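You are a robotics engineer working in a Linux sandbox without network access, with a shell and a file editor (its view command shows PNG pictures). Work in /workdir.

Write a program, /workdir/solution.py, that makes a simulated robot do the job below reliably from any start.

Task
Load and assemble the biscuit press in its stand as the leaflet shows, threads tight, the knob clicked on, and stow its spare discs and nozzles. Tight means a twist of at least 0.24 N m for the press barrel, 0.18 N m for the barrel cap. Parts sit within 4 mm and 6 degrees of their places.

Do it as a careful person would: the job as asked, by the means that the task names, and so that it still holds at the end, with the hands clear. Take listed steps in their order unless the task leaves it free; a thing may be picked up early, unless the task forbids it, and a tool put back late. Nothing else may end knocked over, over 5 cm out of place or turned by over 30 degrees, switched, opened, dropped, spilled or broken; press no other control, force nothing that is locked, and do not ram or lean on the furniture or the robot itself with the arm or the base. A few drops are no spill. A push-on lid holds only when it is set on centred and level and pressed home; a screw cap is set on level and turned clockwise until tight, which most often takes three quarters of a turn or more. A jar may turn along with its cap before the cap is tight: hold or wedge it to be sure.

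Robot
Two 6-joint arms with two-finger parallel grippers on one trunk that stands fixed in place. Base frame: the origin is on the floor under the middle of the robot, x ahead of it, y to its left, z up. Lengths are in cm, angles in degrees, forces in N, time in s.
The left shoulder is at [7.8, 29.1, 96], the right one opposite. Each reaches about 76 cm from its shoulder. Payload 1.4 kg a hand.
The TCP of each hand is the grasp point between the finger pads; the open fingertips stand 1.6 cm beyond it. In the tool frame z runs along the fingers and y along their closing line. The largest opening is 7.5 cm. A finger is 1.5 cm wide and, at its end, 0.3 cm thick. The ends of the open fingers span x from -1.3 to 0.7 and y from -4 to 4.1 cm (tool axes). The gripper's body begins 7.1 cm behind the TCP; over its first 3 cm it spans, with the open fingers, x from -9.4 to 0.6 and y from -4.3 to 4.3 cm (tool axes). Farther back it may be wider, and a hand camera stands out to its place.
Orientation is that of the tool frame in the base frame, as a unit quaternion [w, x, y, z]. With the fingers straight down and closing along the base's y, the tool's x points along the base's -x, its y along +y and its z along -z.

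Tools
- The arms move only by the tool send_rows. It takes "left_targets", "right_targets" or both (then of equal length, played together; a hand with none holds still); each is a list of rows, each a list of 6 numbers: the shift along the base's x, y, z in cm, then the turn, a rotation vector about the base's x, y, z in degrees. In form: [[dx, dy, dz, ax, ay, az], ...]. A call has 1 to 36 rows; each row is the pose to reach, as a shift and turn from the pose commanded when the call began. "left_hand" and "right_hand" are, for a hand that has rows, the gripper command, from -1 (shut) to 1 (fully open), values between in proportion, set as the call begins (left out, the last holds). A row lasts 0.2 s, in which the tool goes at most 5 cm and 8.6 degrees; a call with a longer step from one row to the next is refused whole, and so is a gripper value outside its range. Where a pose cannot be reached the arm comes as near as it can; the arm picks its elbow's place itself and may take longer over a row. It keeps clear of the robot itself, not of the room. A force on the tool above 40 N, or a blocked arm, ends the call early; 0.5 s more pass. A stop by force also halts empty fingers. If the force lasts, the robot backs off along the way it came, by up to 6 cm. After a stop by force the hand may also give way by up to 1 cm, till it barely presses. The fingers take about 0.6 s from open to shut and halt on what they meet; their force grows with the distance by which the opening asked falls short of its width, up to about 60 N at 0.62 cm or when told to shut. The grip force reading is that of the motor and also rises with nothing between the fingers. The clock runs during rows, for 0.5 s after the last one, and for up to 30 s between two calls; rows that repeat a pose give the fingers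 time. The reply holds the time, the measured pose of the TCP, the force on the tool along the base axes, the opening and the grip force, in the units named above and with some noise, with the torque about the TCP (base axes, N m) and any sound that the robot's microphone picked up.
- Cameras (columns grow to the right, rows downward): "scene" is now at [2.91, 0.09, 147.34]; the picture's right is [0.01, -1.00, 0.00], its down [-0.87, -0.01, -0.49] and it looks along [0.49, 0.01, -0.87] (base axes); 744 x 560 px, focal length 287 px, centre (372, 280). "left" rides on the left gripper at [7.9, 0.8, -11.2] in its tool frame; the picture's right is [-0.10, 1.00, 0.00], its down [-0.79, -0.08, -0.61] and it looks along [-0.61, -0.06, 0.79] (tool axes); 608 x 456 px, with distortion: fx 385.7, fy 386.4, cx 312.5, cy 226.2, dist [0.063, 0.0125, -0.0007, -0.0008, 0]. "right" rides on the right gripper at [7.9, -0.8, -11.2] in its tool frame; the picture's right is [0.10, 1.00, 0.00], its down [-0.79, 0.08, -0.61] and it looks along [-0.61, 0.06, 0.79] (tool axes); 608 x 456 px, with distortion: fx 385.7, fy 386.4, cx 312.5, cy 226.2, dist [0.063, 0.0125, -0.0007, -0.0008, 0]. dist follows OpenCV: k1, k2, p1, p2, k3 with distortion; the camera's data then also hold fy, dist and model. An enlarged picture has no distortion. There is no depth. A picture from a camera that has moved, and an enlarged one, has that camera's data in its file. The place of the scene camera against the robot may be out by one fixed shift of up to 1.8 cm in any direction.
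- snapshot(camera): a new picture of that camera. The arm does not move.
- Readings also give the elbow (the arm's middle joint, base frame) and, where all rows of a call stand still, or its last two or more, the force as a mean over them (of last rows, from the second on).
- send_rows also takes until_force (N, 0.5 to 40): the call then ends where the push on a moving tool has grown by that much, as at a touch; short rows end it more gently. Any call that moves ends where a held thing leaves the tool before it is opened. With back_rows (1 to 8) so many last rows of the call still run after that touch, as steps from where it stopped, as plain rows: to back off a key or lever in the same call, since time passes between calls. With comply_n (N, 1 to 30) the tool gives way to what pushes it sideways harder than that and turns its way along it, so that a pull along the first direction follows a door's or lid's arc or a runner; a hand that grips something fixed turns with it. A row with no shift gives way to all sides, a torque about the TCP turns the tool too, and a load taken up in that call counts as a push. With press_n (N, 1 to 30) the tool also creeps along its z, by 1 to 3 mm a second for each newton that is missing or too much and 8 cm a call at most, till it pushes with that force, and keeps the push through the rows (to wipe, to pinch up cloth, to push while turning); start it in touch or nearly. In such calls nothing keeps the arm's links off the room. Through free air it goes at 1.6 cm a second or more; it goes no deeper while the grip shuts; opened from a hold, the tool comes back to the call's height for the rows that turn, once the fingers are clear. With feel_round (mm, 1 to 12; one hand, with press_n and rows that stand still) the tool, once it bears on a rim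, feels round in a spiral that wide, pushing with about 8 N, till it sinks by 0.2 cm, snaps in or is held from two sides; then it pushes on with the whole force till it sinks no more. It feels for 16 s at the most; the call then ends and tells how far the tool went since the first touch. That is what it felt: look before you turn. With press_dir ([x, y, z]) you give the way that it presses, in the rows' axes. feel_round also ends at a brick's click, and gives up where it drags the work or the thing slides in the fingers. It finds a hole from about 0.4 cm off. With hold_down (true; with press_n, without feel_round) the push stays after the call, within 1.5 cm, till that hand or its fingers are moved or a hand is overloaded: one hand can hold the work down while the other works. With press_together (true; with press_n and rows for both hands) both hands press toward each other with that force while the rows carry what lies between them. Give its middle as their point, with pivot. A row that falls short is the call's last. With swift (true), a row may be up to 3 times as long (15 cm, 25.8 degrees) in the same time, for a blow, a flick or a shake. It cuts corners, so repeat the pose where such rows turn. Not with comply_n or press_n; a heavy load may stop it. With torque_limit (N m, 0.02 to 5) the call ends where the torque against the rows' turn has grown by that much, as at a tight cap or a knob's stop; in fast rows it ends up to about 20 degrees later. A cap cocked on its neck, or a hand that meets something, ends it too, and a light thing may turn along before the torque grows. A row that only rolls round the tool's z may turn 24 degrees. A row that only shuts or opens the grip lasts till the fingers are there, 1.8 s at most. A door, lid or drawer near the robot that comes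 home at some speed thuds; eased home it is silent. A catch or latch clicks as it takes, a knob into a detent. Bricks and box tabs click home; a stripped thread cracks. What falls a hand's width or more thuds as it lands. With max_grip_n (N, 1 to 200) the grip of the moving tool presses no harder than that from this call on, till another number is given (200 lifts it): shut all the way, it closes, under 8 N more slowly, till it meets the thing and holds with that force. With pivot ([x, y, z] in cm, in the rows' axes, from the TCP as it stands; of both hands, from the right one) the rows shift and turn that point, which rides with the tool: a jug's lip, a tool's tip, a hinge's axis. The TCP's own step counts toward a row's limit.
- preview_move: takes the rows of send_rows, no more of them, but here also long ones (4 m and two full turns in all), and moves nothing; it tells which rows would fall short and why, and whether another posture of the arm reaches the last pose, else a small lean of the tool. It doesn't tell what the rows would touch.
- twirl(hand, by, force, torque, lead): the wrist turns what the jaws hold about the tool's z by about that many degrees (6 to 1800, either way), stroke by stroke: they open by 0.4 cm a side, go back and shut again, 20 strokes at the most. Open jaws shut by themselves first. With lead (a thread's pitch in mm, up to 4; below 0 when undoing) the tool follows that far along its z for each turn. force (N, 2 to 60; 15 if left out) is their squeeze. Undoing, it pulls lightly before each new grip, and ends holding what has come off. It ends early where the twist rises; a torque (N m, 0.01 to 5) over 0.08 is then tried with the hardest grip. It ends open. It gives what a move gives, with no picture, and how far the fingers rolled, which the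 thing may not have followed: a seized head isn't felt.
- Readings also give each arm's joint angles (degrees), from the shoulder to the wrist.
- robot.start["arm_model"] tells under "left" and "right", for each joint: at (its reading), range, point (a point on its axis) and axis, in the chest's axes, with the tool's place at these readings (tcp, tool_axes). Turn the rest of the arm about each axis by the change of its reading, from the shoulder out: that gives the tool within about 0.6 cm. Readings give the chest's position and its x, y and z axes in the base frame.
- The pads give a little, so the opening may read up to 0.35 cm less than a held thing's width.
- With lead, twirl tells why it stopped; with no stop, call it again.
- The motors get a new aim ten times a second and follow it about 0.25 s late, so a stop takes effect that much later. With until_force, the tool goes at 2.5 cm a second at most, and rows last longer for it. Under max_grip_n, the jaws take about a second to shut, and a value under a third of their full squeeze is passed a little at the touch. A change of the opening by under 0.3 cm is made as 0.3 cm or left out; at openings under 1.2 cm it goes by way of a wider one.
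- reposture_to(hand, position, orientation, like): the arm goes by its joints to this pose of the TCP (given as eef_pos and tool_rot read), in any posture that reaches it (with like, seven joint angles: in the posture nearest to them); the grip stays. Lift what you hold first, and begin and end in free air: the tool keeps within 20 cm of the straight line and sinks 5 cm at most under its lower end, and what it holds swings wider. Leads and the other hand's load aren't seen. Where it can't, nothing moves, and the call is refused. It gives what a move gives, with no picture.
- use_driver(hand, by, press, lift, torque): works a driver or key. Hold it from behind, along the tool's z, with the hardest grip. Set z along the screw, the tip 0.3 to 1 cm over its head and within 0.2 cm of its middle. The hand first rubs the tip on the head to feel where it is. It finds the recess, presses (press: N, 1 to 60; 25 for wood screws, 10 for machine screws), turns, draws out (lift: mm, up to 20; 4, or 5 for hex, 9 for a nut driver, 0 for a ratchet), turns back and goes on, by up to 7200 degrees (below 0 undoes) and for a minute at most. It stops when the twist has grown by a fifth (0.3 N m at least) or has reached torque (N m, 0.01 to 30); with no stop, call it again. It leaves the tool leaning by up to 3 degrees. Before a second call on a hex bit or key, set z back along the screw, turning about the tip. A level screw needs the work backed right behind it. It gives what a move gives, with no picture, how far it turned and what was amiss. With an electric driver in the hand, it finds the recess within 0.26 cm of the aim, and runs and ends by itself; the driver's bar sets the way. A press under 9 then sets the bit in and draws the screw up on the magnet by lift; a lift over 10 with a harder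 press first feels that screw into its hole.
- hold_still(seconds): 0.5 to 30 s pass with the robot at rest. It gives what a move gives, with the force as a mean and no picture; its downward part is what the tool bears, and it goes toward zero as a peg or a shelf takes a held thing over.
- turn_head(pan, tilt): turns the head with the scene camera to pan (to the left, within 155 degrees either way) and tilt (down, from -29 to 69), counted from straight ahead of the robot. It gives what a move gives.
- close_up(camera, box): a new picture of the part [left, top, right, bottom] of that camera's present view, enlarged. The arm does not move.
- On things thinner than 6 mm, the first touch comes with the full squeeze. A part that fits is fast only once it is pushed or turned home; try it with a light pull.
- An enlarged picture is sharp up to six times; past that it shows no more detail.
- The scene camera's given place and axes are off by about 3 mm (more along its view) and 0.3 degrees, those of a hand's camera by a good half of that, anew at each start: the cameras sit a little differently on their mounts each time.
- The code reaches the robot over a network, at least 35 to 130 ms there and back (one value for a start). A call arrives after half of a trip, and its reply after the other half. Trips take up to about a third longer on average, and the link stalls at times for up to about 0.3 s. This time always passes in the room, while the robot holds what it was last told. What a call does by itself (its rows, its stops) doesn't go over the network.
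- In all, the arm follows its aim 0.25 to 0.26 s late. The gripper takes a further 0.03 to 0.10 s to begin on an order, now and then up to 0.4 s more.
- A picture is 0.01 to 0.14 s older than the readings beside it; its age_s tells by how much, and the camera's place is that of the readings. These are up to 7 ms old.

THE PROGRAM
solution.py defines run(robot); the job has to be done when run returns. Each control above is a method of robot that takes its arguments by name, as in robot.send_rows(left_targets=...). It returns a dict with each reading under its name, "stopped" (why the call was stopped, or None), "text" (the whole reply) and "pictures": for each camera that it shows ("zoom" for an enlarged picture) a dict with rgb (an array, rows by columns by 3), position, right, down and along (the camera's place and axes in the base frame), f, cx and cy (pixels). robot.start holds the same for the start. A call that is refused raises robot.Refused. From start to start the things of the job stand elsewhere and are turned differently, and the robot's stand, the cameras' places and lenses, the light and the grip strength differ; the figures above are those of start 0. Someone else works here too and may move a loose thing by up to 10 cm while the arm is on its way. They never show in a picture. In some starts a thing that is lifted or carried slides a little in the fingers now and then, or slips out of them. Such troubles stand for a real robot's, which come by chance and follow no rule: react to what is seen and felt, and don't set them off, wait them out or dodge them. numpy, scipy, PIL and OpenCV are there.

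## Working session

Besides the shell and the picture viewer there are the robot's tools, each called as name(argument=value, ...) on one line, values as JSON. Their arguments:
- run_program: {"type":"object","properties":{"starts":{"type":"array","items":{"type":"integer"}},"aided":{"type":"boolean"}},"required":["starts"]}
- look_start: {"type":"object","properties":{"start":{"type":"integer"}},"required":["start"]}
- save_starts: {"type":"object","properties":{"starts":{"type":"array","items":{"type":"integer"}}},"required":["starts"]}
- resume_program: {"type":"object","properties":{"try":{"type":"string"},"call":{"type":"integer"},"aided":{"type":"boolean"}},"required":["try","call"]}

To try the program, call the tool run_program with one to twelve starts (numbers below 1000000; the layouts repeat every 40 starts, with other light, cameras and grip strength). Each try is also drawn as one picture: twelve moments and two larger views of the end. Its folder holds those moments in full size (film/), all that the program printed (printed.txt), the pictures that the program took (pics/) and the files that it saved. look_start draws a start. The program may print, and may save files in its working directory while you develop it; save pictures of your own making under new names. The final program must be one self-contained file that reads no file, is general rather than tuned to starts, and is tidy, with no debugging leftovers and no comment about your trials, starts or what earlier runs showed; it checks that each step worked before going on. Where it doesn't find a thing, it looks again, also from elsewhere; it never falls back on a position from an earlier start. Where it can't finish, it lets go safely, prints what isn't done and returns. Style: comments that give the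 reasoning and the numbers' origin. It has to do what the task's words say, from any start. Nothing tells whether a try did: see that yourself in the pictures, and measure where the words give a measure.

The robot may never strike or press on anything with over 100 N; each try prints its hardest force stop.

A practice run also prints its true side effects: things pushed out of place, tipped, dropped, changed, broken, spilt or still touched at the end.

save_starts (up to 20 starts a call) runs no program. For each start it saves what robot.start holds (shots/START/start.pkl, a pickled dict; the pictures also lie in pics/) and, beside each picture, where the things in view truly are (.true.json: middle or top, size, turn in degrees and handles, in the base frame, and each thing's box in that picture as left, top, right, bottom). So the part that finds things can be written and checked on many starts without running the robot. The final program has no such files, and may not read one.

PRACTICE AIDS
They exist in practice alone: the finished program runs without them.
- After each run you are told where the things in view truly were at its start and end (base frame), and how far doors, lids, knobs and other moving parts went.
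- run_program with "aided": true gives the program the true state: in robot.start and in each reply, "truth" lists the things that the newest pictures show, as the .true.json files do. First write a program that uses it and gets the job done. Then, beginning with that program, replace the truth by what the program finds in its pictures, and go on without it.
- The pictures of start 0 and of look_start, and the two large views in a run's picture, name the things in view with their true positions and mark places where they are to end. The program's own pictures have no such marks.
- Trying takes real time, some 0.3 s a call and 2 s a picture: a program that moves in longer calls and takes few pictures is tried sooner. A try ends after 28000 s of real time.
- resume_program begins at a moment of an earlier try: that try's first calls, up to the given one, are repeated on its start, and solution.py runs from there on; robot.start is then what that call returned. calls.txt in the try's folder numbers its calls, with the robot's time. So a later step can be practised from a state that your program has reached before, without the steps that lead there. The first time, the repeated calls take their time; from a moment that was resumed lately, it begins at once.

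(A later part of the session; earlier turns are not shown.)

```bash
cd /workdir; cat src/h_world*
```

```text
class World:
    """What is known of the room, and the looks and free moves that keep it up to date."""

    def __init__(self, robot):
        self.link, self.parts = Link(robot), make_parts()
        self.arms = [Arm(self.link, name) for name in ("left", "right")]
        self.room, self.stand, self.hues = Room(self.parts), self.parts["stand"], {}
        self.glimpses = []      # places where a search was unsure, and a closer look may tell

    def picture(self, camera, box=None):
        if box is None:
            shot = self.link.call("snapshot", camera=camera)["pictures"][camera]
        else:
            shot = self.link.call("close_up", camera=camera, box=[float(edge) for edge in box])["pictures"]["zoom"]
        picture = Picture(shot, self.hues.get(camera))
        self.hues.setdefault(camera, picture.table_hue)
        return picture

    # -- the head camera --

    def enlarged(self, centre, half):
        """The head camera's close-up of the table within half (cm, along x and y) of a point."""
        view = self.overview
        corners = view.pixel([(centre[0] + i * half[0], centre[1] + j * half[1], self.room.table) for i in (-1, 1) for j in (-1, 1)])
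        size = np.minimum(max(np.ptp(corners, axis=0) / (4, 3)) * np.array([4, 3]), view.size)
        low = np.clip((corners.min(0) + corners.max(0) - size) / 2, 0, view.size - size)
        return self.picture("scene", [*low, *(low + size)])

    def tiles(self):
        """Close-ups of all that the arms can reach: 15 to 75 cm ahead and some 50 cm to either side."""
        return [self.enlarged((x, y), (21, 31)) for x in (33, 58) for y in (-20, 26)]

    def accept(self, part, fits, needed=FOUND):
        """Takes a part's pose from the best of some fits and returns that fit, if it is good enough."""
        best = max(fits, key=lambda fit: merit(fit, part), default=None)
        if best is None or merit(best, part) < needed:
            part.pose = None
            return None
        part.pose = best.pose
        if part.name == "drying block":
            self.spot_discs(best.picture)
        if part.name == "dough" and part.carrier:
            part.carrier.pose = part.pose @ inv(part.laid_out)
        return best

    def spot(self, pictures, part, others=()):
        """Searches pictures for a part: as it was laid out or, once it has been handled, however it may lie."""
        bodies = self.room.bodies(part) + list(others)
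        if part.laid_out is not None:
            fits = [fit for picture in pictures for fit in search(picture, part, self.room, bodies)]
            found = self.accept(part, fits)
            self.glimpses += [fit.pose[:3, 3] for fit in fits if not found and merit(fit, part) > TRACKED]
            return found
        part.carrier = None
        if self.accept(part, [fit for picture in pictures for fit in search_fallen(picture, part, self.room, bodies)]):
            part.leads.append(part.middle)

    def spot_discs(self, picture):
        """The discs start on the drying block: one flat on its pedestal, two on edge in its slots."""
        rack = self.parts["drying block"]
        places = [pose((*PEDESTAL, 2.2))] + [on_edge(*slot, 1.2) for slot in BLOCK_SLOTS]
        discs = [part for part in self.parts.values() if part.carrier is rack]

        def fits(turn):
            turned_rack = Body(rack.solids, rack.pose @ upright((0, 0, 0), turn))
            return turned_rack.pose, [max((Fit(picture, Body(disc.solids, turned_rack.pose @ place), lying(0.4, 2, 2), [turned_rack])
                                           .slide(0.8).refine() for place in places), key=lambda f: f.score) for disc in discs]

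        rack.pose, found = max(fits(0), fits(180), key=lambda option: sum(fit.score for fit in option[1]))
        for disc, fit in zip(discs, found):
            disc.pose = fit.pose if fit.score > TRACKED else None

    def missing(self):
        """The things to search for. The saucer and the discs are found by way of the dough and the drying block."""
        rack = self.parts["drying block"]
        return [part for part in self.parts.values()
                if part.pose is None and part.name != "saucer" and not (part.carrier is rack and rack.pose is None)]

    def spot_missing(self, pictures, others=()):
        for part in self.missing():
            self.spot(pictures, part, others)

    def survey(self):
        """Finds the table and the parts with the head camera, the arms swung out of its way; then calibrates the arms."""
        room = self.room
        for arm in self.arms:
            arm.reset_aim()
            arm.follow(np.linspace(arm.joints, PARKED, 4)[1:])
        self.link.call("turn_head", pan=0, tilt=58)
        self.overview, room.table = self.picture("scene"), USUAL_TABLE
        chart_table(room, self.overview, [])
        tiles = self.tiles()
        fit, lean = self.find_stand(tiles)
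        fit = Fit(fit.picture, self.stand, spread(3, (lean, lean, 3)), fit.others).refine()
        self.stand.pose, room.table = upright(fit.pose[:3, 3], heading(fit.pose[:3, 0])), fit.pose[2, 3]
        self.spot_missing(tiles)
        chart_table(room, self.overview, room.bodies())
        for arm in self.arms:
            self.calibrate(arm)

    def find_stand(self, tiles):
        """A fit of the stand, by the head camera or else by a hand's, and by how many degrees that camera may be off level."""
        fit = self.spot(tiles, self.stand)
        if fit:
            return fit, 0.2
        for picture, hand in self.sweep():
            fits = search(picture, self.stand, self.room, [hand])
            fit = self.accept(self.stand, [Fit(picture, Body(self.stand.solids, f.pose), spread(2, 3), [hand]).refine() for f in fits])
            if fit:
                return fit, 3
        raise Failure("the stand is not in sight")

    def look_round(self):
        """Checks with the head camera where the loose things are, and searches for those that are gone."""
        for arm in self.arms:
            self.park(arm)
        tiles = self.tiles()
        for part in self.room.bodies():
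            if part.pose is None or part.seat is not None or part.name == "saucer" or part.carrier is self.parts["drying block"]:
                continue
            if part.laid_out is None:       # it may lie any way, which takes a close look to tell
                part.leads, part.pose, part.ghost = part.leads + [part.middle], None, Body(part.solids, part.pose)
            elif part.pose[0, 3] > PLATE_EDGE + 7:      # the plate hides what is nearer
                others = self.room.bodies(part)
                self.accept(part, [Fit(tile, part, lying(0.7, 5), neighbours(tile, part, others)).slide(1.0).refine() for tile in tiles])
            elif part.not_at and norm(part.middle - part.not_at[-1]) < 1:
                part.pose = None
        self.spot_missing(tiles)
        if self.stand.pose is None:
            self.find_stand([])
        self.move_with_stand()

    def seek(self, part):
        """Follows the leads to a fallen part with a hand's camera. Two more looks, from two sides, have to bear out
        a find; unless they do so clearly, the other leads are followed too and the best find counts."""
        if not part.leads:
            return
        best, found = GLIMPSED * 0.7, None
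        while part.leads and best < FOUND:
            place = part.leads.pop(0)
            arm = self.nearer(place)
            for picture in self.views(arm, place, 28, 2):
                picture.pose, bodies = arm.tool() @ arm.mount, [body for body in self.in_view(arm) if body is not part]
                if self.accept(part, list(search_fallen(picture, part, self.room, bodies, place)), GLIMPSED):
                    looks = (self.sight(arm, look, part, spread(0.4, 4), 1.0) for look in self.views(arm, part.middle, 22, 3))
                    merits = [merit(fit, part) for fit in islice(filter(None, looks), 2)]
                    if len(merits) == 2 and np.mean(merits) > best:
                        best, found = np.mean(merits), self.come_to_rest(part)
                        break
                    part.not_at.append(part.middle)
            part.pose = found
        if found is not None:
            part.leads, part.ghost = [], None

    def come_to_rest(self, part):
        """A part's measured pose, made exact if it is close to one in which the part rests on the table.
        With nothing near to lean on, it has to be in such a pose, however the pictures make it out."""
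        T, corners = part.pose, apply(part.pose, part.corners)
        alone = all(gaps_to(body, corners, np.zeros(len(corners))).min() > 1 for body in self.room.bodies(part))
        axes = [about(2, heading(T[:3, 2])) @ (abs(rest[0, 2]), 0, sign * rest[2, 2])
                for rest in resting_poses(part) for sign in ((1, -1) if part.two_sided else (1,))]
        R = swing(T[:3, 2], min(axes, key=lambda axis: angle(T[:3, 2], axis))) @ T[:3, :3]
        exact = pose(part.middle - R[:, 2] * part.height / 2, R)
        gap = apply(exact, part.corners)[:, 2].min() - self.room.table
        return lifted(exact, -gap) if angle(T[:3, 2], R[:, 2]) < (25 if alone else 7) and abs(gap) < (1 if alone else 0.45) else T

    def sweep(self):
        """Yields hand camera pictures, each with the hand in it, until all the table within reach has been in clear view.
        Places where something was glimpsed come first, then those near the robot, which the head camera can't see."""
        room, aimed_at = self.room, []
        unseen = np.array([(x, y, room.table) for x in range(18, 68, 4) for y in range(-44, 45, 4)])
        unseen = unseen[(room.look_up(room.beyond, unseen[:, :2]) < 3) & (room.look_up(room.backdrop, unseen[:, :2]) > 2)]
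        while self.glimpses or len(unseen):
            point, unseen = (self.glimpses.pop(), unseen) if self.glimpses else (unseen[0], unseen[1:])
            if any(norm(point - other) < 2 for other in aimed_at):
                continue
            aimed_at.append(point)
            arm = self.nearer(point)
            for picture in self.views(arm, point, 30, 1):
                picture.pose, hand = arm.tool() @ arm.mount, self.in_view(arm)[-1]
                clear = np.pad(~covered_by(picture, [hand], 25)[35:-35, 35:-35], 35)
                columns, rows = picture.pixel(unseen).clip(0, picture.size - 1).astype(int).T
                hidden = ~clear[rows, columns] | (room.open_view(arm, arm.tool(), unseen) < 2)
                unseen = unseen[hidden | (norm(unseen - point, axis=1) > 24)]
                yield picture, hand

    def find_missing(self):
        """Searches with the hands' cameras: where a lead points, then all over."""
        for part in self.parts.values():
            self.seek(part)
        for picture, hand in self.sweep() if self.missing() else ():
            self.spot_missing([picture], [hand])
            for part in self.parts.values():
                self.seek(part)
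            if not self.missing():
                break
        self.glimpses = []
        for part in self.missing():
            if part.period != 360:      # perhaps it has fallen over
                part.laid_out = None

    # -- free moves --

    def balls(self, arm):
        hand = hand_balls(arm.opening)
        return np.vstack([hand, load_balls(arm.load, arm.hold)]) if arm.load else hand

    def go(self, arm, q):
        if np.isnan(q).any():
            raise Failure(f"the {arm.name} arm cannot reach that far")
        for rise in (0, 3, 3):      # a hand that is hemmed in first rises out of that
            if rise:
                arm.rise(rise)
            path = self.room.route(arm, q, self.balls(arm), self.room.bodies())
            if path:
                return arm.follow(path)
        raise Failure(f"there is no clear way for the {arm.name} arm")

    def other(self, arm):
        return self.arms[arm is self.arms[0]]

    def nearer(self, point):
        return min(self.arms, key=lambda arm: norm(arm.base - point))

    def keep_still(self, arm):
        """Leaves an arm at its work, for the other one to steer round."""
        self.room.busy = {arm: arm_balls(arm, arm.joints[None], self.balls(arm))}

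    def park(self, arm):
        if arm not in self.room.busy and np.abs(arm.joints - PARKED).max() > 3:
            self.go(arm, PARKED)

    def bring(self, arm, T):
        """Takes a hand to T, the other arm out of the way first."""
        self.park(self.other(arm))
        if norm(step_between(arm.tool(), T)) > 0.1:
            self.go(arm, arm.solve(T))

    # -- the hand cameras --

    def in_view(self, arm):
        """All that a hand's camera may see, its own fingers and their load included."""
        if arm.load:
            arm.load.pose = arm.tool() @ arm.hold
        hands = [Body(finger_solids(each.opening), each.tool(), held=each is arm) for each in (*self.room.busy, arm)]
        return self.room.bodies() + hands + [arm.load] * bool(arm.load)

    def sight(self, arm, picture, part, covariance, reach):
        """Fits a part that stands in the room, and corrects both its pose and the arm's errors by that.
        Returns the fit, or None if the part is not seen there."""
        expected = arm.camera()
        picture.pose = expected[0]
        fit = track(picture, part, covariance, neighbours(picture, part, self.in_view(arm)), reach, expected[1])
        if fit.score < TRACKED or fit.seen < min(2 * part.radius, 8):
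            return None
        arm.learn(expected, fit.camera, fit.camera_covariance)
        picture.pose = arm.tool() @ arm.mount
        part.pose = picture.pose @ inv(fit.camera) @ fit.pose
        return fit

    def sight_stand(self, arm, picture, shift=0.1, reach=1.0):
        found = self.sight(arm, picture, self.stand, spread((shift, shift, 0.01), (0.01, 0.01, 4 * shift)), reach)
        self.move_with_stand()
        return found is not None

    def sight_work(self, arm, part):
        """Takes a look at the stand or, where that is out of view, at a part that sits in it."""
        picture = self.picture(arm.name)
        if not self.sight_stand(arm, picture):
            before = part.pose
            self.sight(arm, picture, part, spread((0.1, 0.1, 0.3), 0.3), 0.6)
            self.stand.pose = pose((part.pose - before)[:3, 3]) @ self.stand.pose
            self.move_with_stand()

    def move_with_stand(self):
        self.stand.pose = upright((*self.stand.pose[:2, 3], self.room.table), heading(self.stand.pose[:3, 0]))
        for part in self.parts.values():
            if part.seat is not None:
                part.pose = self.stand.pose @ part.seat

    def sight_load(self, arm, picture):
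        """Measures how the load sits in the hand. It can slide and pivot between the pads, but hardly across them."""
        picture.pose, axes = arm.tool() @ arm.mount, block_diag(*[arm.tool()[:3, :3]] * 2)
        firm, slid = (axes @ doubt @ axes.T for doubt in (spread((0.15, 0.1, 0.1), (0.7, 1.5, 0.7)), spread((0.6, 0.2, 0.6), (2, 6, 2))))
        part, others = arm.load, neighbours(picture, arm.load, self.in_view(arm))
        shape = Body(squashed_dough(arm.hold[1, :3], arm.opening + 0.08), part.pose, True) if part.name == "dough" else part
        fit = track(picture, shape, firm, others, 1.2, if_moved=slid)
        if fit.score > TRACKED:
            arm.hold, part.pose = inv(arm.tool()) @ fit.pose, fit.pose
        return fit.score > TRACKED

    def sight_fingers(self, arm, picture):
        """The camera sits some 2 mm from its given place on the hand; the fingers in its picture show how."""
        picture.pose = arm.mount
        fit = Fit(picture, Body(finger_solids(arm.opening), pose()), EXACT, [], arm.mount_doubt).slide(0.6).refine()
        if fit.score > FOUND:
            arm.mount, arm.mount_doubt = fit.camera, fit.camera_covariance + spread(0.02, 0.02)

    def views(self, arm, point, distance, count, slant=25):
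        """Takes the hand's camera to so many viewpoints in turn, each from another side and about slant degrees
        from straight above, and yields their pictures of a point."""
        R = (about(2, np.arange(0, 360, 15))[:, None] @ about(1, np.array([-30, -15, 0, 15, 30])) @ DOWN).reshape(-1, 3, 3)
        sights = arm.mount[:3, 3] + distance * unit(np.array([-0.45, 0, 0.9]))      # between the fingers, ahead of their tips
        tools = pose(point - R @ sights, R)
        steep = angle_from_down(R @ unit(sights - arm.mount[:3, 3]))
        costs = self.room.cost(arm, tools, hand_balls(FULL_OPENING), self.room.bodies(), 5) * 3 + ((steep - slant) / (10 + 0.4 * slant)) ** 2
        costs += np.clip(25 - self.room.open_view(arm, tools, point), 0, None) ** 2 / 40
        for _ in range(count if np.isfinite(costs.min()) else 0):
            best = tools[costs.argmin()]
            costs += [4 * np.exp(-(norm(step_between(best, T)[3:]) / 50) ** 2) for T in tools]
            self.bring(arm, best)
            if not arm.load and arm.opening < FULL_OPENING - 1:
                arm.set_fingers(FULL_OPENING)
            yield self.picture(arm.name)

    def look_out(self, arm, tool, seat, part=None):
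        """A pose near tool from which the hand's camera sees the stand around a seat, and the top of a part in it."""
        marks = [apply(self.stand.pose, ring_points(3.4, BOARD + 0.7, 12, seat[:2, 3]))]
        if part:
            marks.append(apply(part.pose, part.corners[part.corners[:, 2] > part.height - 0.05][::2]))
        riders = [(b.solids, inv(arm.tool() @ arm.mount) @ b.pose) for b in self.in_view(arm) if b.held]
        back = unit(tool[:3, 0] * (1, 1, 0))
        shifts = np.array([a * back + b * np.cross(Z, back) for a in (0, -2, -4, 3, 6, 9, 12, 16) for b in (0, -3.5, 3.5)])
        tools = pose(shifts) @ tool
        costs = 0.02 * norm(shifts, axis=1) + 0.02 * self.room.cost(arm, tools, self.balls(arm), self.room.bodies())
        for k in np.flatnonzero(np.isfinite(costs)):
            view = inv(tools[k] @ arm.mount)
            placed = riders + [(b.solids, view @ b.pose) for b in self.room.bodies() if b.name != "barrel"]
            for points in (apply(view, mark) for mark in marks):
                framed = (np.abs(points[:, :2]) < points[:, 2:] * (0.72, 0.52)).all(1)
                costs[k] -= min((framed & (cast(placed, unit(points))[0] > norm(points, axis=1) - 0.4)).mean(), 0.45)
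        return tools[costs.argmin()]

    def calibrate(self, arm):
        """Looks at the stand from two postures, which shows most of what an arm's joint readings miss."""
        seen = 0
        for picture in self.views(arm, self.stand.middle, 30, 6):
            self.sight_fingers(arm, picture)
            seen += self.sight_stand(arm, picture, 0.02, 1.5 if seen else 6)
            if seen == 2:
                return
        if not seen:
            raise Failure(f"the {arm.name} hand's camera does not find the stand")
```

```bash
cd /workdir; cat src/g_survey*; cat src/j_job*
```

```text
# ---------------------------------------------------------------------------
# Finding things: the head camera maps the table, the hand cameras look closely.
# ---------------------------------------------------------------------------

FOUND = 0.42            # a fit with a lower score shows something else
GLIMPSED = 0.3          # the same for a find that more looks are to bear out
TRACKED = 0.22          # the same for a fit that begins close to where the thing has to be
USUAL_TABLE = 73.0      # only where the search begins: the stand's apparent size gives the true height


def lying(shift, turn=10.0, lean=0.3):
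    """Covariance of a thing on a level top: free to slide and turn, not to rise."""
    return spread((shift, shift, 0.03 + 0.02 * lean), (lean, lean, turn))


def neighbours(picture, body, bodies):
    """Those bodies that may hide this one in the picture or border on it."""
    def cone(b):
        to_middle = apply(b.pose, b.corners.mean(0)) - picture.pose[:3, 3]
        return to_middle, np.degrees(norm(np.ptp(b.corners, axis=0)) / 2 / norm(to_middle))
    direction, width = cone(body)
    return [b for b in bodies if b is not body and (b.held or angle(cone(b)[0], direction) < width + cone(b)[1] + 4)]


def covered_by(picture, bodies, margin):
    """Mask of the pixels that show these bodies, grown by margin pixels."""
    mask = np.zeros(picture.size[::-1], np.uint8)
    for body in bodies:
        for solid in body.solids:
            corners = apply(inv(picture.pose) @ body.pose, solid.corners)
            if corners[:, 2].max() > 1:
                cv2.fillConvexPoly(mask, cv2.convexHull(picture.project(corners).clip(-3000, 3000).astype(np.int32)), 1)
    return cv2.dilate(mask, np.ones((2 * margin + 1,) * 2, np.uint8)) > 0


def blobs(heat, radius):
    """How much a map stands out at each place as a spot of that radius; wide areas and long lines don't."""
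    heat = cv2.GaussianBlur(heat, (0, 0), 0.6 * radius)
    grid = np.stack(np.meshgrid(*map(np.arange, heat.shape[::-1])), -1)
    steps = ring_points(2 * radius, 0, 12)[:6, :2]
    return heat - np.max([sample(heat, grid + step) + sample(heat, grid - step) for step in steps], axis=0) / 2


def colour_spots(picture, part, room, known):
    """Pixels where a spot of a part's colour and size stands out, other than on some known bodies."""
    columns, rows = np.meshgrid(*[np.arange(0, n, 4) for n in picture.size])
    grid = np.stack([columns, rows], -1)
    ground = picture.at_height(grid, room.table + 0.7 * part.mark).reshape(*rows.shape, 3)
    size = min(part.radius, 7) * picture.focal[0] / 4 / np.median(norm(ground - picture.pose[:3, 3], axis=2))
    heat, table = picture.likeness(part.colour), picture.likeness("table")
    if part.colour == "steel":      # it mirrors the table, so only its edges amid bare table give it away
        heat = heat * np.clip(np.hypot(*np.gradient(picture.light)) * 25 - 0.4, 0, 1) * cv2.blur(table, (int(20 * size) + 1,) * 2)
    if part.colour == "white":      # glare makes the pale table nearly white too
        heat = heat * (1 - table * ~picture.burnt.all(2))
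    heat = blobs(cv2.blur(heat * ~covered_by(picture, known, 3), (4, 4))[rows, columns], size)
    # What stands right before a leaflet blends with it on the map, hence the 3 cm of grace.
    heat *= (room.look_up(room.backdrop, ground[..., :2] - (3, 0)) > 0) & (room.look_up(room.beyond, ground[..., :2]) < 4)
    for _ in range(3 if part.radius > 5 else 5):
        peak = np.unravel_index(heat.argmax(), heat.shape)
        if heat[peak] < 0.015:
            return
        heat[norm(grid - grid[peak], axis=2) < 4 * 1.5 * size] = 0
        yield grid[peak]


def fits_at(picture, part, pixel, rests, floor, doubt, reach, bodies):
    """The best few fits of a part near a pixel, in some poses on a floor of the given height, facing any way."""
    trials = []
    for rest in rests:
        spot, slant = picture.at_height(pixel, floor + apply(rest, Z * part.mark)[2])[0], abs(rest[0, 2])
        for yaw in np.arange(0, 360, 15 / slant) if slant > 0.05 else np.arange(0, part.period or 1, 10):
            body = Body(part.solids, upright((*spot[:2], floor), yaw) @ rest)
            trials.append(Fit(picture, body, doubt, neighbours(picture, body, bodies)).slide(reach))
    return [fit.refine() for fit in sorted(trials, key=lambda f: -f.score)[:3] if fit.score > 0.2]


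def search(picture, part, room, bodies):
    """Fits of a part as it was laid out, at each spot of its colour where there is room for it."""
    known = [b for b in bodies if b.held or b.colour == part.colour or part.colour in ("steel", "white")]
    doubt, reach = lying(3, 10, 3 if part.name == "barrel" else 0.3), min(0.6 * part.radius, 2.2) + 0.6
    for pixel in colour_spots(picture, part, room, known):
        for fit in fits_at(picture, part, pixel, [part.laid_out], room.table, doubt, reach, bodies):
            foot = np.r_[apply(fit.pose, Z * part.height / 2)[:2], room.table + 0.9]
            if all(gaps_to(body, foot[None], np.array([0.5])) > 0 for body in room.bodies(part, part.carrier)):
                yield fit


def search_fallen(picture, part, room, bodies, place=None):
    """Fits of a part at any tilt, on the table or on other things: at each spot of its colour, and round a given place."""
    twins = [b for b in room.bodies(part) if b.colour == part.colour and b.name not in ("barrel", "plunger")]
    spots = [(pixel, min(0.6 * part.radius, 2.2) + 0.8) for pixel in colour_spots(picture, part, room, twins + [b for b in bodies if b.held])]
    for pixel, reach in spots + ([] if place is None else [(picture.pixel([place])[0], 4.0)]):
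        floors = [room.table + 0.3]
        for body in room.bodies(part):
            top = apply(body.pose, body.corners)[:, 2].max() - 1
            if np.abs(np.subtract(floors, top)).min() > 1.5 and gaps_to(body, picture.at_height(pixel, top + part.mark), np.zeros(1)) < part.mark + 1:
                floors.append(top)
        for floor in floors:
            for fit in fits_at(picture, part, pixel, resting_poses(part) + leaning_poses(part), floor, spread((3, 3, 1), 8), reach, bodies):
                # The cap and the ring have the same outline either way up; the way that explains more edges is the true one.
                flipped = Fit(picture, Body(part.solids, fit.pose @ part.end_over_end), spread(0.3, 3), fit.others).refine()
                fit = max(fit, flipped, key=lambda f: f.seen * (f.score - 0.3))
                middle = apply(fit.pose, Z * part.height / 2)
                behind = picture.at_height(picture.pixel([middle]), room.table)[0]      # a leaflet's margin looks like a rod
                if all(norm(middle - twin.middle) > 1.5 for twin in twins) and (part.name != "plunger" or room.gaps_to_backdrop(behind) > 2):
                    yield fit


def merit(fit, part):
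    """How surely a fit shows a part: borne out from end to end, wholly in view, and amid bare table."""
    in_view = fit.framed ** 2 * min(fit.seen / (2 * np.ptp(fit.body.corners, axis=0).max()), 1)
    doubts = sum(norm(apply(fit.pose, Z * part.height / 2) - place) < 2 for place in part.not_at)
    return 0.7 ** doubts * fit.score * np.sqrt(min(fit.evenness / 0.8, 1)) * in_view * min(0.4 + fit.colour_share(-1), 1)


def chart_table(room, picture, bodies):
    """Marks from an overview where the table is bare, and where it ends at a leaflet or the wall."""
    cells = np.stack(np.meshgrid(*map(np.arange, room.SHAPE), indexing="ij"), -1) * room.CELL + room.CORNER
    pixels = picture.pixel(np.c_[cells.reshape(-1, 2), np.full(cells[..., 0].size, room.table)]).reshape(cells.shape)
    top, glare = (norm(picture.hue_off("table"), axis=2) < 0.1) & (picture.light > -0.7), picture.burnt.all(2)
    top = (top & binary_fill_holes(top & ~glare)).astype(np.float32)        # sheer white counts only amid the table's green
    top = cv2.morphologyEx((sample(top, pixels) > 0.5).astype(np.uint8), cv2.MORPH_OPEN, np.ones((3, 5), np.uint8))
    top |= sample(covered_by(picture, bodies, 4).astype(np.float32), pixels) > 0.5
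    top = cv2.morphologyEx(top, cv2.MORPH_CLOSE, np.ones((7, 7), np.uint8))
    _, labels, stats, _ = cv2.connectedComponentsWithStats(top)
    top = labels == 1 + stats[1:, cv2.CC_STAT_AREA].argmax()
    in_front = np.maximum.accumulate(top[::-1], axis=0)[::-1] | ~top.any(0)
    outline = cv2.fillConvexPoly(np.ones(room.SHAPE, np.uint8), cv2.convexHull(cv2.findNonZero(top.astype(np.uint8))), 0)
    room.bare, room.beyond = distance_transform_edt(top) * room.CELL, distance_transform_edt(outline) * room.CELL
    room.backdrop = distance_transform_edt(in_front, (0.89, 1)) * room.CELL

# ---------------------------------------------------------------------------
# The job.
# ---------------------------------------------------------------------------

PUSH = 12.0     # N. The loose stand turns along at 0.2 N m; pushed down like this it holds 0.7 N m.
STRIDE = 10.0   # degrees between two looks at the twist, which grows by 0.04 N m a degree once a thread is home


class Step:
    """One picture of the leaflet. seat: the part's place in the stand's frame; short: how far above that the
    hand ends its way down; entry: how much higher again the part is clear of what it goes into;
    twist: what a thread is tightened to, in N m."""

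    def __init__(self, name, seat, short, entry, receiver=None, twist=0.0, click=False, rim=None, slack=0.4):
        self.name, self.seat, self.short, self.entry = name, seat, short, entry
        self.receiver, self.twist, self.click, self.rim, self.slack = receiver, twist, click, rim or entry, slack
        self.set_on = lifted(seat, short) if twist or click else seat       # where it rests before it is made fast


STEPS = [
    Step("ring", pose((*SOCKET, BOARD)), 0, 0.6, slack=0.3),
    Step("red disc", pose((*SOCKET, 2.6)), 1.4, 0, "ring"),
    Step("barrel", pose((*SOCKET, 3.0)), 0.6, 0.2, "ring", twist=0.48),
    Step("dough", pose((*SOCKET, 3.0)), 8.0, 2.0, "barrel", slack=0.8),
    Step("plunger", pose((*SOCKET, 8.0)), 0, 5.0, "barrel", slack=2),
    Step("cap", pose((*SOCKET, 12.05)), 0.6, 4.55, "plunger", twist=0.36, rim=3.4, slack=0.8),
    Step("knob", pose((*SOCKET, 16.05)), 0.3, 0.85, "plunger", click=True, slack=0.45),
    Step("blue disc", on_edge(*SLOTS[0], BOARD), 0.7, 0.9, slack=0.5),
    Step("yellow disc", on_edge(*SLOTS[1], BOARD), 0.7, 0.9, slack=0.5),
    Step("first nozzle", pose((*PEGS[0], BOARD)), 0, 1.2),
    Step("second nozzle", pose((*PEGS[1], BOARD)), 0, 1.2)]


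def clockwise(T, degrees):
    return T @ upright((0, 0, 0), -np.asarray(degrees, float))


class Job(Handler):
    def turning_range(self, part, at):
        """The arm, the grip at the start of a stroke and the stroke's length with which a part is best turned."""
        grips, costs, _ = rim_grips(part, 30)
        costs = costs + (angle_from_down(grips[:, :3, 2]) / 31) ** 2       # a tilted hand has to swing round as it turns
        turns, options = np.arange(0, 360, STRIDE), []
        for arm in self.arms:
            each = self.grip_costs(arm, clockwise(at, turns), grips, part.width + 1.2, HOVER, self.room.bodies(part))
            for count in range(3, 19):
                total = costs + np.mean([np.roll(each, -k, 0) for k in range(count + 1)], axis=0) + 30 / count
                first, grip = np.unravel_index(total.argmin(), total.shape)
                options.append((total.min(), arm, clockwise(pose(), turns[first]) @ grips[grip], count * STRIDE))
        cost, *choice = min(options, key=lambda option: option[0])
        if not np.isfinite(cost):
            raise Failure(f"no hand has room to turn the {part.name}")
        return choice

    def stroke(self, arm, at, grip, length, twist, idle, felt):
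        """Turns what the hand grips by up to length degrees, pushing down: in one go while the thread runs free,
        then bit by bit. idle collects what the twist reads on a free thread. Returns the angle and the twist at the end.
        A stop takes effect 0.3 s late, so the rows are 3 degrees short: the twist then overshoots by under 0.2 N m."""
        turned, stopped = 0.0, False
        while turned < length and felt < twist:
            further = min(turned + (STRIDE / 4 if stopped or felt > 0.12 else STRIDE if felt > 0.06 else length), length)
            path = arm.solve(clockwise(at, np.linspace(turned, further, max(int((further - turned) / 3), 3) + 1)) @ grip)
            try:
                arm.bear_down(path, PUSH, **{"torque_limit": 0.3} if further - turned > STRIDE else {})
            except Stopped:
                if further - turned <= STRIDE:
                    raise
                turned, stopped = max(-wrap(heading((inv(at) @ arm.tool() @ inv(grip))[:3, 0]) + 90) + 90, 0), True
                continue
            turned, stopped, reading = further, False, arm.read("moment")[2]
            felt = reading - np.median(idle)
            if felt < 0.12:
                idle.append(reading)
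        return turned, felt

    def screw(self, step, part):
        """Turns a part that sits on its thread until it is tight, taking a new grip for each stroke."""
        def place():
            return self.stand.pose @ lifted(step.seat, step.short / 2)
        part.seat = lifted(step.seat, step.short / 2)
        arm, grip, length = self.turning_range(part, place())
        arm.set_fingers(part.width + 1.2)
        self.bring(arm, lifted(place() @ grip, HOVER))
        self.sight_work(arm, part)
        arm.settle(lifted(place() @ grip, 2), tolerance=(0.15, 0.4))
        arm.line(place() @ grip, 0.6)
        total, idle, felt = 0.0, [0.07], 0.0
        while felt < step.twist:
            if total > 1800:
                raise Failure(f"the {part.name} does not take its thread")
            if total:
                arm.follow(arm.solve(clockwise(place(), np.linspace(length, 0, int(length / 7) + 2)[1:]) @ grip))
            self.sight_work(arm, part)
            arm.settle(place() @ grip, tolerance=(0.1, 0.2))
            arm.set_fingers(0, 45)
            turned, felt = self.stroke(arm, place(), grip, length, step.twist, idle, felt)
            total += turned
            arm.play([arm.rest(arm.joints)] * 2)
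            arm.set_fingers(part.width + 1.2, 45)
        arm.rise(HOVER)
        self.sight_turned_stand(arm, step.seat)
        self.check(arm, part, step.seat)

    def sight_turned_stand(self, arm, seat):
        """Finds out how far the stand has turned along with the last twist of a thread."""
        self.bring(arm, self.look_out(arm, arm.tool(), seat))
        picture = self.picture(arm.name)
        picture.pose, covariance, _ = arm.camera()
        others = neighbours(picture, self.stand, self.in_view(arm))
        fits = [Fit(picture, Body(self.stand.solids, T), lying(0.15, 1.5, 0.01), others, covariance).refine()
                for T in clockwise(self.stand.pose @ seat, np.arange(0, 22, 3)) @ inv(seat)]
< truncated lines 244-296 >
...ush):
        """Pushes on the knob with the shut fingertips, harder and harder. Tells whether it was heard to snap on."""
        arm.set_fingers(0, 20)
        self.bring(arm, self.pushes(3)[push])
        self.sight_work(arm, self.parts["knob"])
        arm.settle(self.pushes(1)[push], tolerance=(0.15, 0.3))
        self.lower(arm, self.pushes(-0.3)[push])
        q = arm.joints
        forces = np.linspace(8, min(arm.hardest_push(q), 34), 7)        # it takes about 19 N
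        snapped = any("snap" in arm.bear_down([q, q], force)["text"] for force in forces)
        arm.play([arm.rest(q)] * 2)
        return snapped

    def click_on(self):
        holder, grip, pusher, push = self.share_out()
        try:
            self.clamp_rod(holder, grip)
            self.keep_still(holder)
            snapped = self.push_knob(pusher, push)
        finally:
            self.back_off(pusher)
            self.park(pusher)
            self.room.busy = {}
            if norm(step_between(holder.tool(), self.side_grips()[grip])[:3]) < 4:      # it has to come out sideways
                holder.set_fingers(3)
                holder.line(lifted(holder.tool(), 0.4))
                holder.line(self.side_grips(4, 1.5)[grip], 0.8)
        if not snapped:
            raise Failure("the knob did not snap on")

    def take(self, step, part):
        """Picks a part up in a grip that suits its place, if need be after moving it to a better spot."""
        for _ in range(5):
            target = self.stand.pose @ lifted(step.seat, step.short + 0.4 * (step.entry == 0))
            for choice in self.grip_choices(part, part.pose, target):
                grasp = self.plan(part, part.pose, [target], step.entry + HOVER, choice)
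                if grasp:
                    self.pick(part, grasp)
                    return grasp, inv(target) @ grasp.target
            self.stage(part, target, step.entry + HOVER)
        raise Failure(f"no hand can take the {part.name} to its place")

    def insert(self, arm, step, goal):
        """Lowers the load into its place; where it sticks, it is lifted out and aimed anew, a little to one side."""
        for count in range(5):
            goal = self.aim(arm, goal, step.entry + 0.8, self.parts.get(step.receiver))
            left = self.lower(arm, pose(spiral(count, 0.05)) @ self.stand.pose @ goal @ inv(arm.hold), step.rim, 0.08 + 0.015 * count)
            if step.entry <= 2:     # over so short a way a part may just have slid or tipped between the pads
                if not self.gauge(arm)[1] and step.name == "dough":
                    raise Failure("the dough has tipped in the fingers")
                left = (arm.load.pose - self.stand.pose @ goal)[2, 3]
            if left < step.slack:
                return goal
            arm.line(lifted(arm.tool(), step.entry + 1.5 - left), 0.5)
        raise Failure(f"the {step.name} does not go in")

    def set_on_thread(self, arm, goal):
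        """Lowers the barrel until its thread catches. That happens a mere 0.2 cm below the ring's rim, too little
        to go by. A light pull tells for sure, for the ring then comes along."""
        ring = self.parts["ring"]

        def ring_height():
            picture, _ = self.gauge(arm)
            return track(picture, ring, spread((0.07, 0.07, 0.4), 0.3), neighbours(picture, ring, self.in_view(arm)), 0.4).pose[2, 3]
        goal = self.aim(arm, goal, 1.3, ring)
        at_rest = ring_height()
        for hop in range(20):       # the foot has to come down within 0.1 cm, which it does every other time
            target = pose(spiral(hop, 0.04)) @ self.stand.pose @ goal
            arm.settle(lifted(target, 0.7 if hop else 1.3) @ inv(arm.hold), arm.hold[:3, 3], (0.08, 0.3))
            self.lower(arm, lifted(target, -1) @ inv(arm.hold))
            touching = arm.joints
            arm.settle(lifted(arm.tool(), 0.5), arm.hold[:3, 3], (0.3, 0.1))        # the socket is 0.6 cm deep
            if ring_height() > at_rest + 0.2:
                self.lower(arm, lifted(arm.tool(touching), -0.2))
                return
            # The camera tells best in which direction the barrel's foot lies; the touch tells how far off.
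            sight, tool = arm.hold[:3, 3] - arm.mount[:3, 3], arm.tool(touching)
            arm.hold = pose(sight * (target[2, 3] + 0.2 - (tool @ arm.hold)[2, 3]) / (tool[2, :3] @ sight)) @ arm.hold
        raise Failure("the barrel does not find its thread")

    def set_on_rod(self, arm, goal):
        """Lowers the knob over the rod's end. The dough gives way under the plunger, so the hand gets down whether
        it has hit the hole or not; but a miss pushes back with 3 to 5 N at the full depth, a hit with 1 N at most."""
        for hop in range(12):
            if hop % 4 == 0:
                goal = self.aim(arm, goal, 1.65, self.parts["plunger"])
            target = pose(spiral(hop, 0.08)) @ self.stand.pose @ goal
            arm.settle(lifted(target, 1.25) @ inv(arm.hold), arm.hold[:3, 3], (0.06, 0.2))
            left = self.lower(arm, lifted(target, -0.15) @ inv(arm.hold))
            if arm.support() + 4 * max(left, 0) < 2.1 + 0.07 * hop:       # a hand that stops higher feels less
                return
            arm.line(lifted(arm.tool(), 1.6 - left), 0.5)
        raise Failure("the knob does not find the rod")

    def put(self, step):
        part = self.parts[step.name]
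        if part.name == "red disc" and norm(part.middle - self.parts["ring"].middle) < 1.5:
            return self.check(self.nudge(part), part, step.seat)
        grasp, turn = self.take(step, part)
        arm, goal = grasp.arm, lifted(step.seat, step.short) @ turn
        if part.name == "barrel":
            self.set_on_thread(arm, goal)
        elif part.name == "knob":
            self.set_on_rod(arm, goal)
        elif part.name == "red disc":       # it is dropped in, with the lower corners of the fingertips just above the rim
            corner = apply(goal @ grasp.grip, TIP_CORNERS)[:, 2].min()
            goal = self.insert(arm, step, lifted(goal, max(step.seat[2, 3] + step.short + 0.05 - corner, 0)))
            arm.settle(self.stand.pose @ goal @ inv(arm.hold), arm.hold[:3, 3], (0.05, 0.3))
        else:
            self.insert(arm, step, goal)
        self.release(arm, grasp.width + 0.8, HOVER)
        self.check(arm, part, step.set_on @ turn)

    def sight_dropped(self, arm, picture, disc):
        """The pose of a disc dropped into the ring: flat, or hanging with one edge on the rim and the other in the hole.
        Deep shade blurs its edges there, so it is the red area that decides."""
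        ring, view = self.parts["ring"], inv(picture.pose)
        others = [body for body in neighbours(picture, ring, self.in_view(arm)) if body is not disc]
        at = Fit(picture, ring, spread(0.1, 0.3), others).slide(0.4).refine().pose
        outline = picture.pixel(apply(at, ring.corners))
        grid = np.stack(np.meshgrid(*np.linspace(outline.min(0), outline.max(0), 60).T), -1)
        red = cv2.morphologyEx((sample(picture.likeness("red"), grid) > 0.6).astype(np.uint8), cv2.MORPH_OPEN, np.ones((3, 3), np.uint8))
        if not red.any():
            return None
        red, rays = cv2.fillConvexPoly(red, cv2.convexHull(cv2.findNonZero(red)), 1).ravel() > 0, picture.rays(grid)
        behind = cast([(ring.solids, view @ at)] + [(body.solids, view @ body.pose) for body in others], rays)[0]

        def overlap(T):
            shown = cast([(disc.solids, view @ T)], rays)[0] < behind
            return (shown & red).sum() / (shown | red).sum()
        flat = [pose((shift, 0, 0.4)) for shift in (0, 0.08)]
        hanging = [pose((shift, 0, 1.1), about(1, -21)) @ pose(-0.2 * Z) for shift in (0.15, 0.35)]
        best = max((at @ upright((0, 0, 0), a) @ T for a in range(0, 360, 30) for T in flat + hanging), key=overlap)
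        return best if overlap(best) > 0.75 else None

    def sight_seated(self, arm, picture, part):
        """Fits a part in its seat and returns its pose, or None if it is not seen there."""
        if part.name == "red disc":
            return self.sight_dropped(arm, picture, part)
        if part.name == "dough":        # the barrel's wall blurs its edges; its colour shows through the barrel's mouth
            return part.pose if Fit(picture, part, EXACT, neighbours(picture, part, self.in_view(arm))).colour_share(0) > 0.72 else None
        lean = 1.5 if part.name in ("plunger", "knob") else 3       # the barrel and the rod leave these little play
        return part.pose if self.sight(arm, picture, part, spread(0.25, lean), 0.6) else None

    def check(self, arm, part, seat):
        """Makes sure that a part sits in a seat; what one look doubts, two more decide. No seat lets a part lean
        by over 5 degrees, and a look may add 3 to that."""
        part.seat, seen = seat, None
        self.move_with_stand()
        self.bring(arm, self.look_out(arm, arm.tool(), seat, part))
        near = self.nearer(part.middle)
        further = self.views(near, part.middle, 28, 2, slant=0) if part.name == "dough" else self.views(near, part.middle, 24, 2)
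        for arm, picture in zip((arm, near, near), chain([self.picture(arm.name)], further)):
            if not self.sight_stand(arm, picture):
                continue
            expected, found = part.pose, self.sight_seated(arm, picture, part)
            self.move_with_stand()
            if found is not None:
                seen, off = found, inv(expected) @ found
                lean = abs(wrap(angle(off[:3, 2], Z), 180 if part.two_sided else 360))
                shift = apply(off, Z * part.height / 2) - Z * part.height / 2
                if norm(shift * (1, 1, 0.5 if part.name == "barrel" else 1)) < 0.4 and lean < 8:      # clear walls show their height poorly
                    part.leads, part.ghost = [], None
                    return
        if part.name == "red disc" and seen is not None:
            part.pose, part.leads, part.ghost = seen, [], None
        else:
            part.leads, part.ghost = part.leads + [part.middle], Body(part.solids, part.pose)
        part.seat, part.done = None, False
        raise Failure(f"the {part.name} is not seen in its place")

    def nudge(self, disc):
        """Pushes a disc that hangs on the ring's rim into the ring, by closing the fingers just above that rim."""
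        ring = self.parts["ring"]
        R = about(2, heading(disc.pose[:3, 2]) + np.array([[90], [-90]])) @ about(1, np.arange(-30, 31, 10)) @ DOWN

        def tools(up):
            return pose(apply(ring.pose, Z * ring.height) + (up + 0.69 * np.abs(R[..., 2, :1])) * Z - R @ TIP, R).reshape(-1, 4, 4)
        costs = np.array([self.room.cost(arm, tools(0.1), hand_balls(6.4), self.room.bodies(disc, ring)) for arm in self.arms])
        side, k = np.unravel_index((costs + (angle_from_down(tools(0)[:, :3, 2]) / 22) ** 2).argmin(), costs.shape)
        arm = self.arms[side]
        arm.set_fingers(6.4)
        self.bring(arm, tools(HOVER)[k])
        for up in (1.5, 0.1):
            self.sight_work(arm, ring)
            arm.settle(tools(up)[k], tolerance=(0.1, 0.1))
        arm.set_fingers(3.4, 10)
        arm.set_fingers(6.4, 10)
        arm.line(tools(HOVER)[k], 0.8)
        return arm

    def back_off(self, arm):
        """Lifts a hand until it is clear of all things."""
        for _ in range(4):
            if self.room.clearance(arm, arm.joints[None], self.balls(arm), self.room.bodies())[0] < 2:
                arm.rise(2)

    def free_hands(self):
        """Puts back what a hand still holds, lets go of all else, and lifts the hands clear."""
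        self.room.busy = {}
        for arm in self.arms:
            arm.play([arm.rest(arm.joints)] * 4)
            part = arm.load
            if arm.has_lost_load:
                part.leads.append(np.r_[(arm.tool() @ arm.hold)[:2, 3], self.room.table + 2])
                arm.load, part.held, part.pose = None, False, None
                arm.rise(5)       # it may have landed on end right between the fingers
            elif part:
                self.back_off(arm)
                self.set_down(arm, arm.taken_from)
            elif arm.read("finger_force") > 2:
                arm.set_fingers(min(arm.opening + 1.5, FULL_OPENING))
            self.back_off(arm)

    def recover(self, step):
        """After a mishap: frees the hands, and finds out anew where the parts of this step are."""
        part, holder = self.parts[step.name], max(self.arms, key=lambda arm: norm(arm.joints - PARKED))
        self.free_hands()
        self.look_round()
        if part.seat is not None or any(norm((place - (self.stand.pose @ step.seat)[:3, 3])[:2]) < 4 for place in part.leads):
            with suppress(Failure):
                self.check(holder, part, step.set_on if part.seat is None else part.seat)
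        before = STEPS[STEPS.index(step) - 1]       # the one part that no later one hides or locks in
        receiver = self.parts[before.name]
        if part.seat is None and before.name == step.receiver and not before.twist and receiver.seat is not None:
            with suppress(Failure):
                self.check(holder, receiver, receiver.seat)

    def carry_out(self, step):
        part = self.parts[step.name]
        for arm in self.arms:
            arm.reset_aim()
        self.find_missing()     # all of them, for the arms can keep clear only of what is known
        if part.pose is None:
            raise Failure(f"the {part.name} is nowhere to be seen")
        if part.seat is None:
            self.put(step)
        if step.twist:
            self.screw(step, part)
        if step.click:
            self.click_on()
        part.done = True

    def to_do(self):
        return [step for step in STEPS if not self.parts[step.name].done]

    def work(self):
        """Does the leaflet's first open step, again and again, until none is left or one keeps going wrong."""
        mishaps, failed = Counter(), None
        while self.to_do():
            try:
                if failed:
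                    self.recover(failed)
                failed = None
                self.carry_out(self.to_do()[0])
            except Failure as failure:
                failed = failed or self.to_do()[0]
                mishaps[failed] += 1
                print(f"At the {failed.name}: {failure}.")
                if mishaps[failed] == 6:
                    return


def run(robot):
    job = Job(robot)
    for task in (job.survey, job.work):
        try:
            task()
        except Failure as failure:
            print(f"Stopped because {failure}.")
            break
    try:
        job.free_hands()
        for arm in job.arms:
            job.park(arm)
    except Failure as failure:
        print(f"The hands are not clear: {failure}.")
    print(f"Not done: {', '.join(step.name for step in job.to_do())}." if job.to_do() else "The press is assembled.")
```

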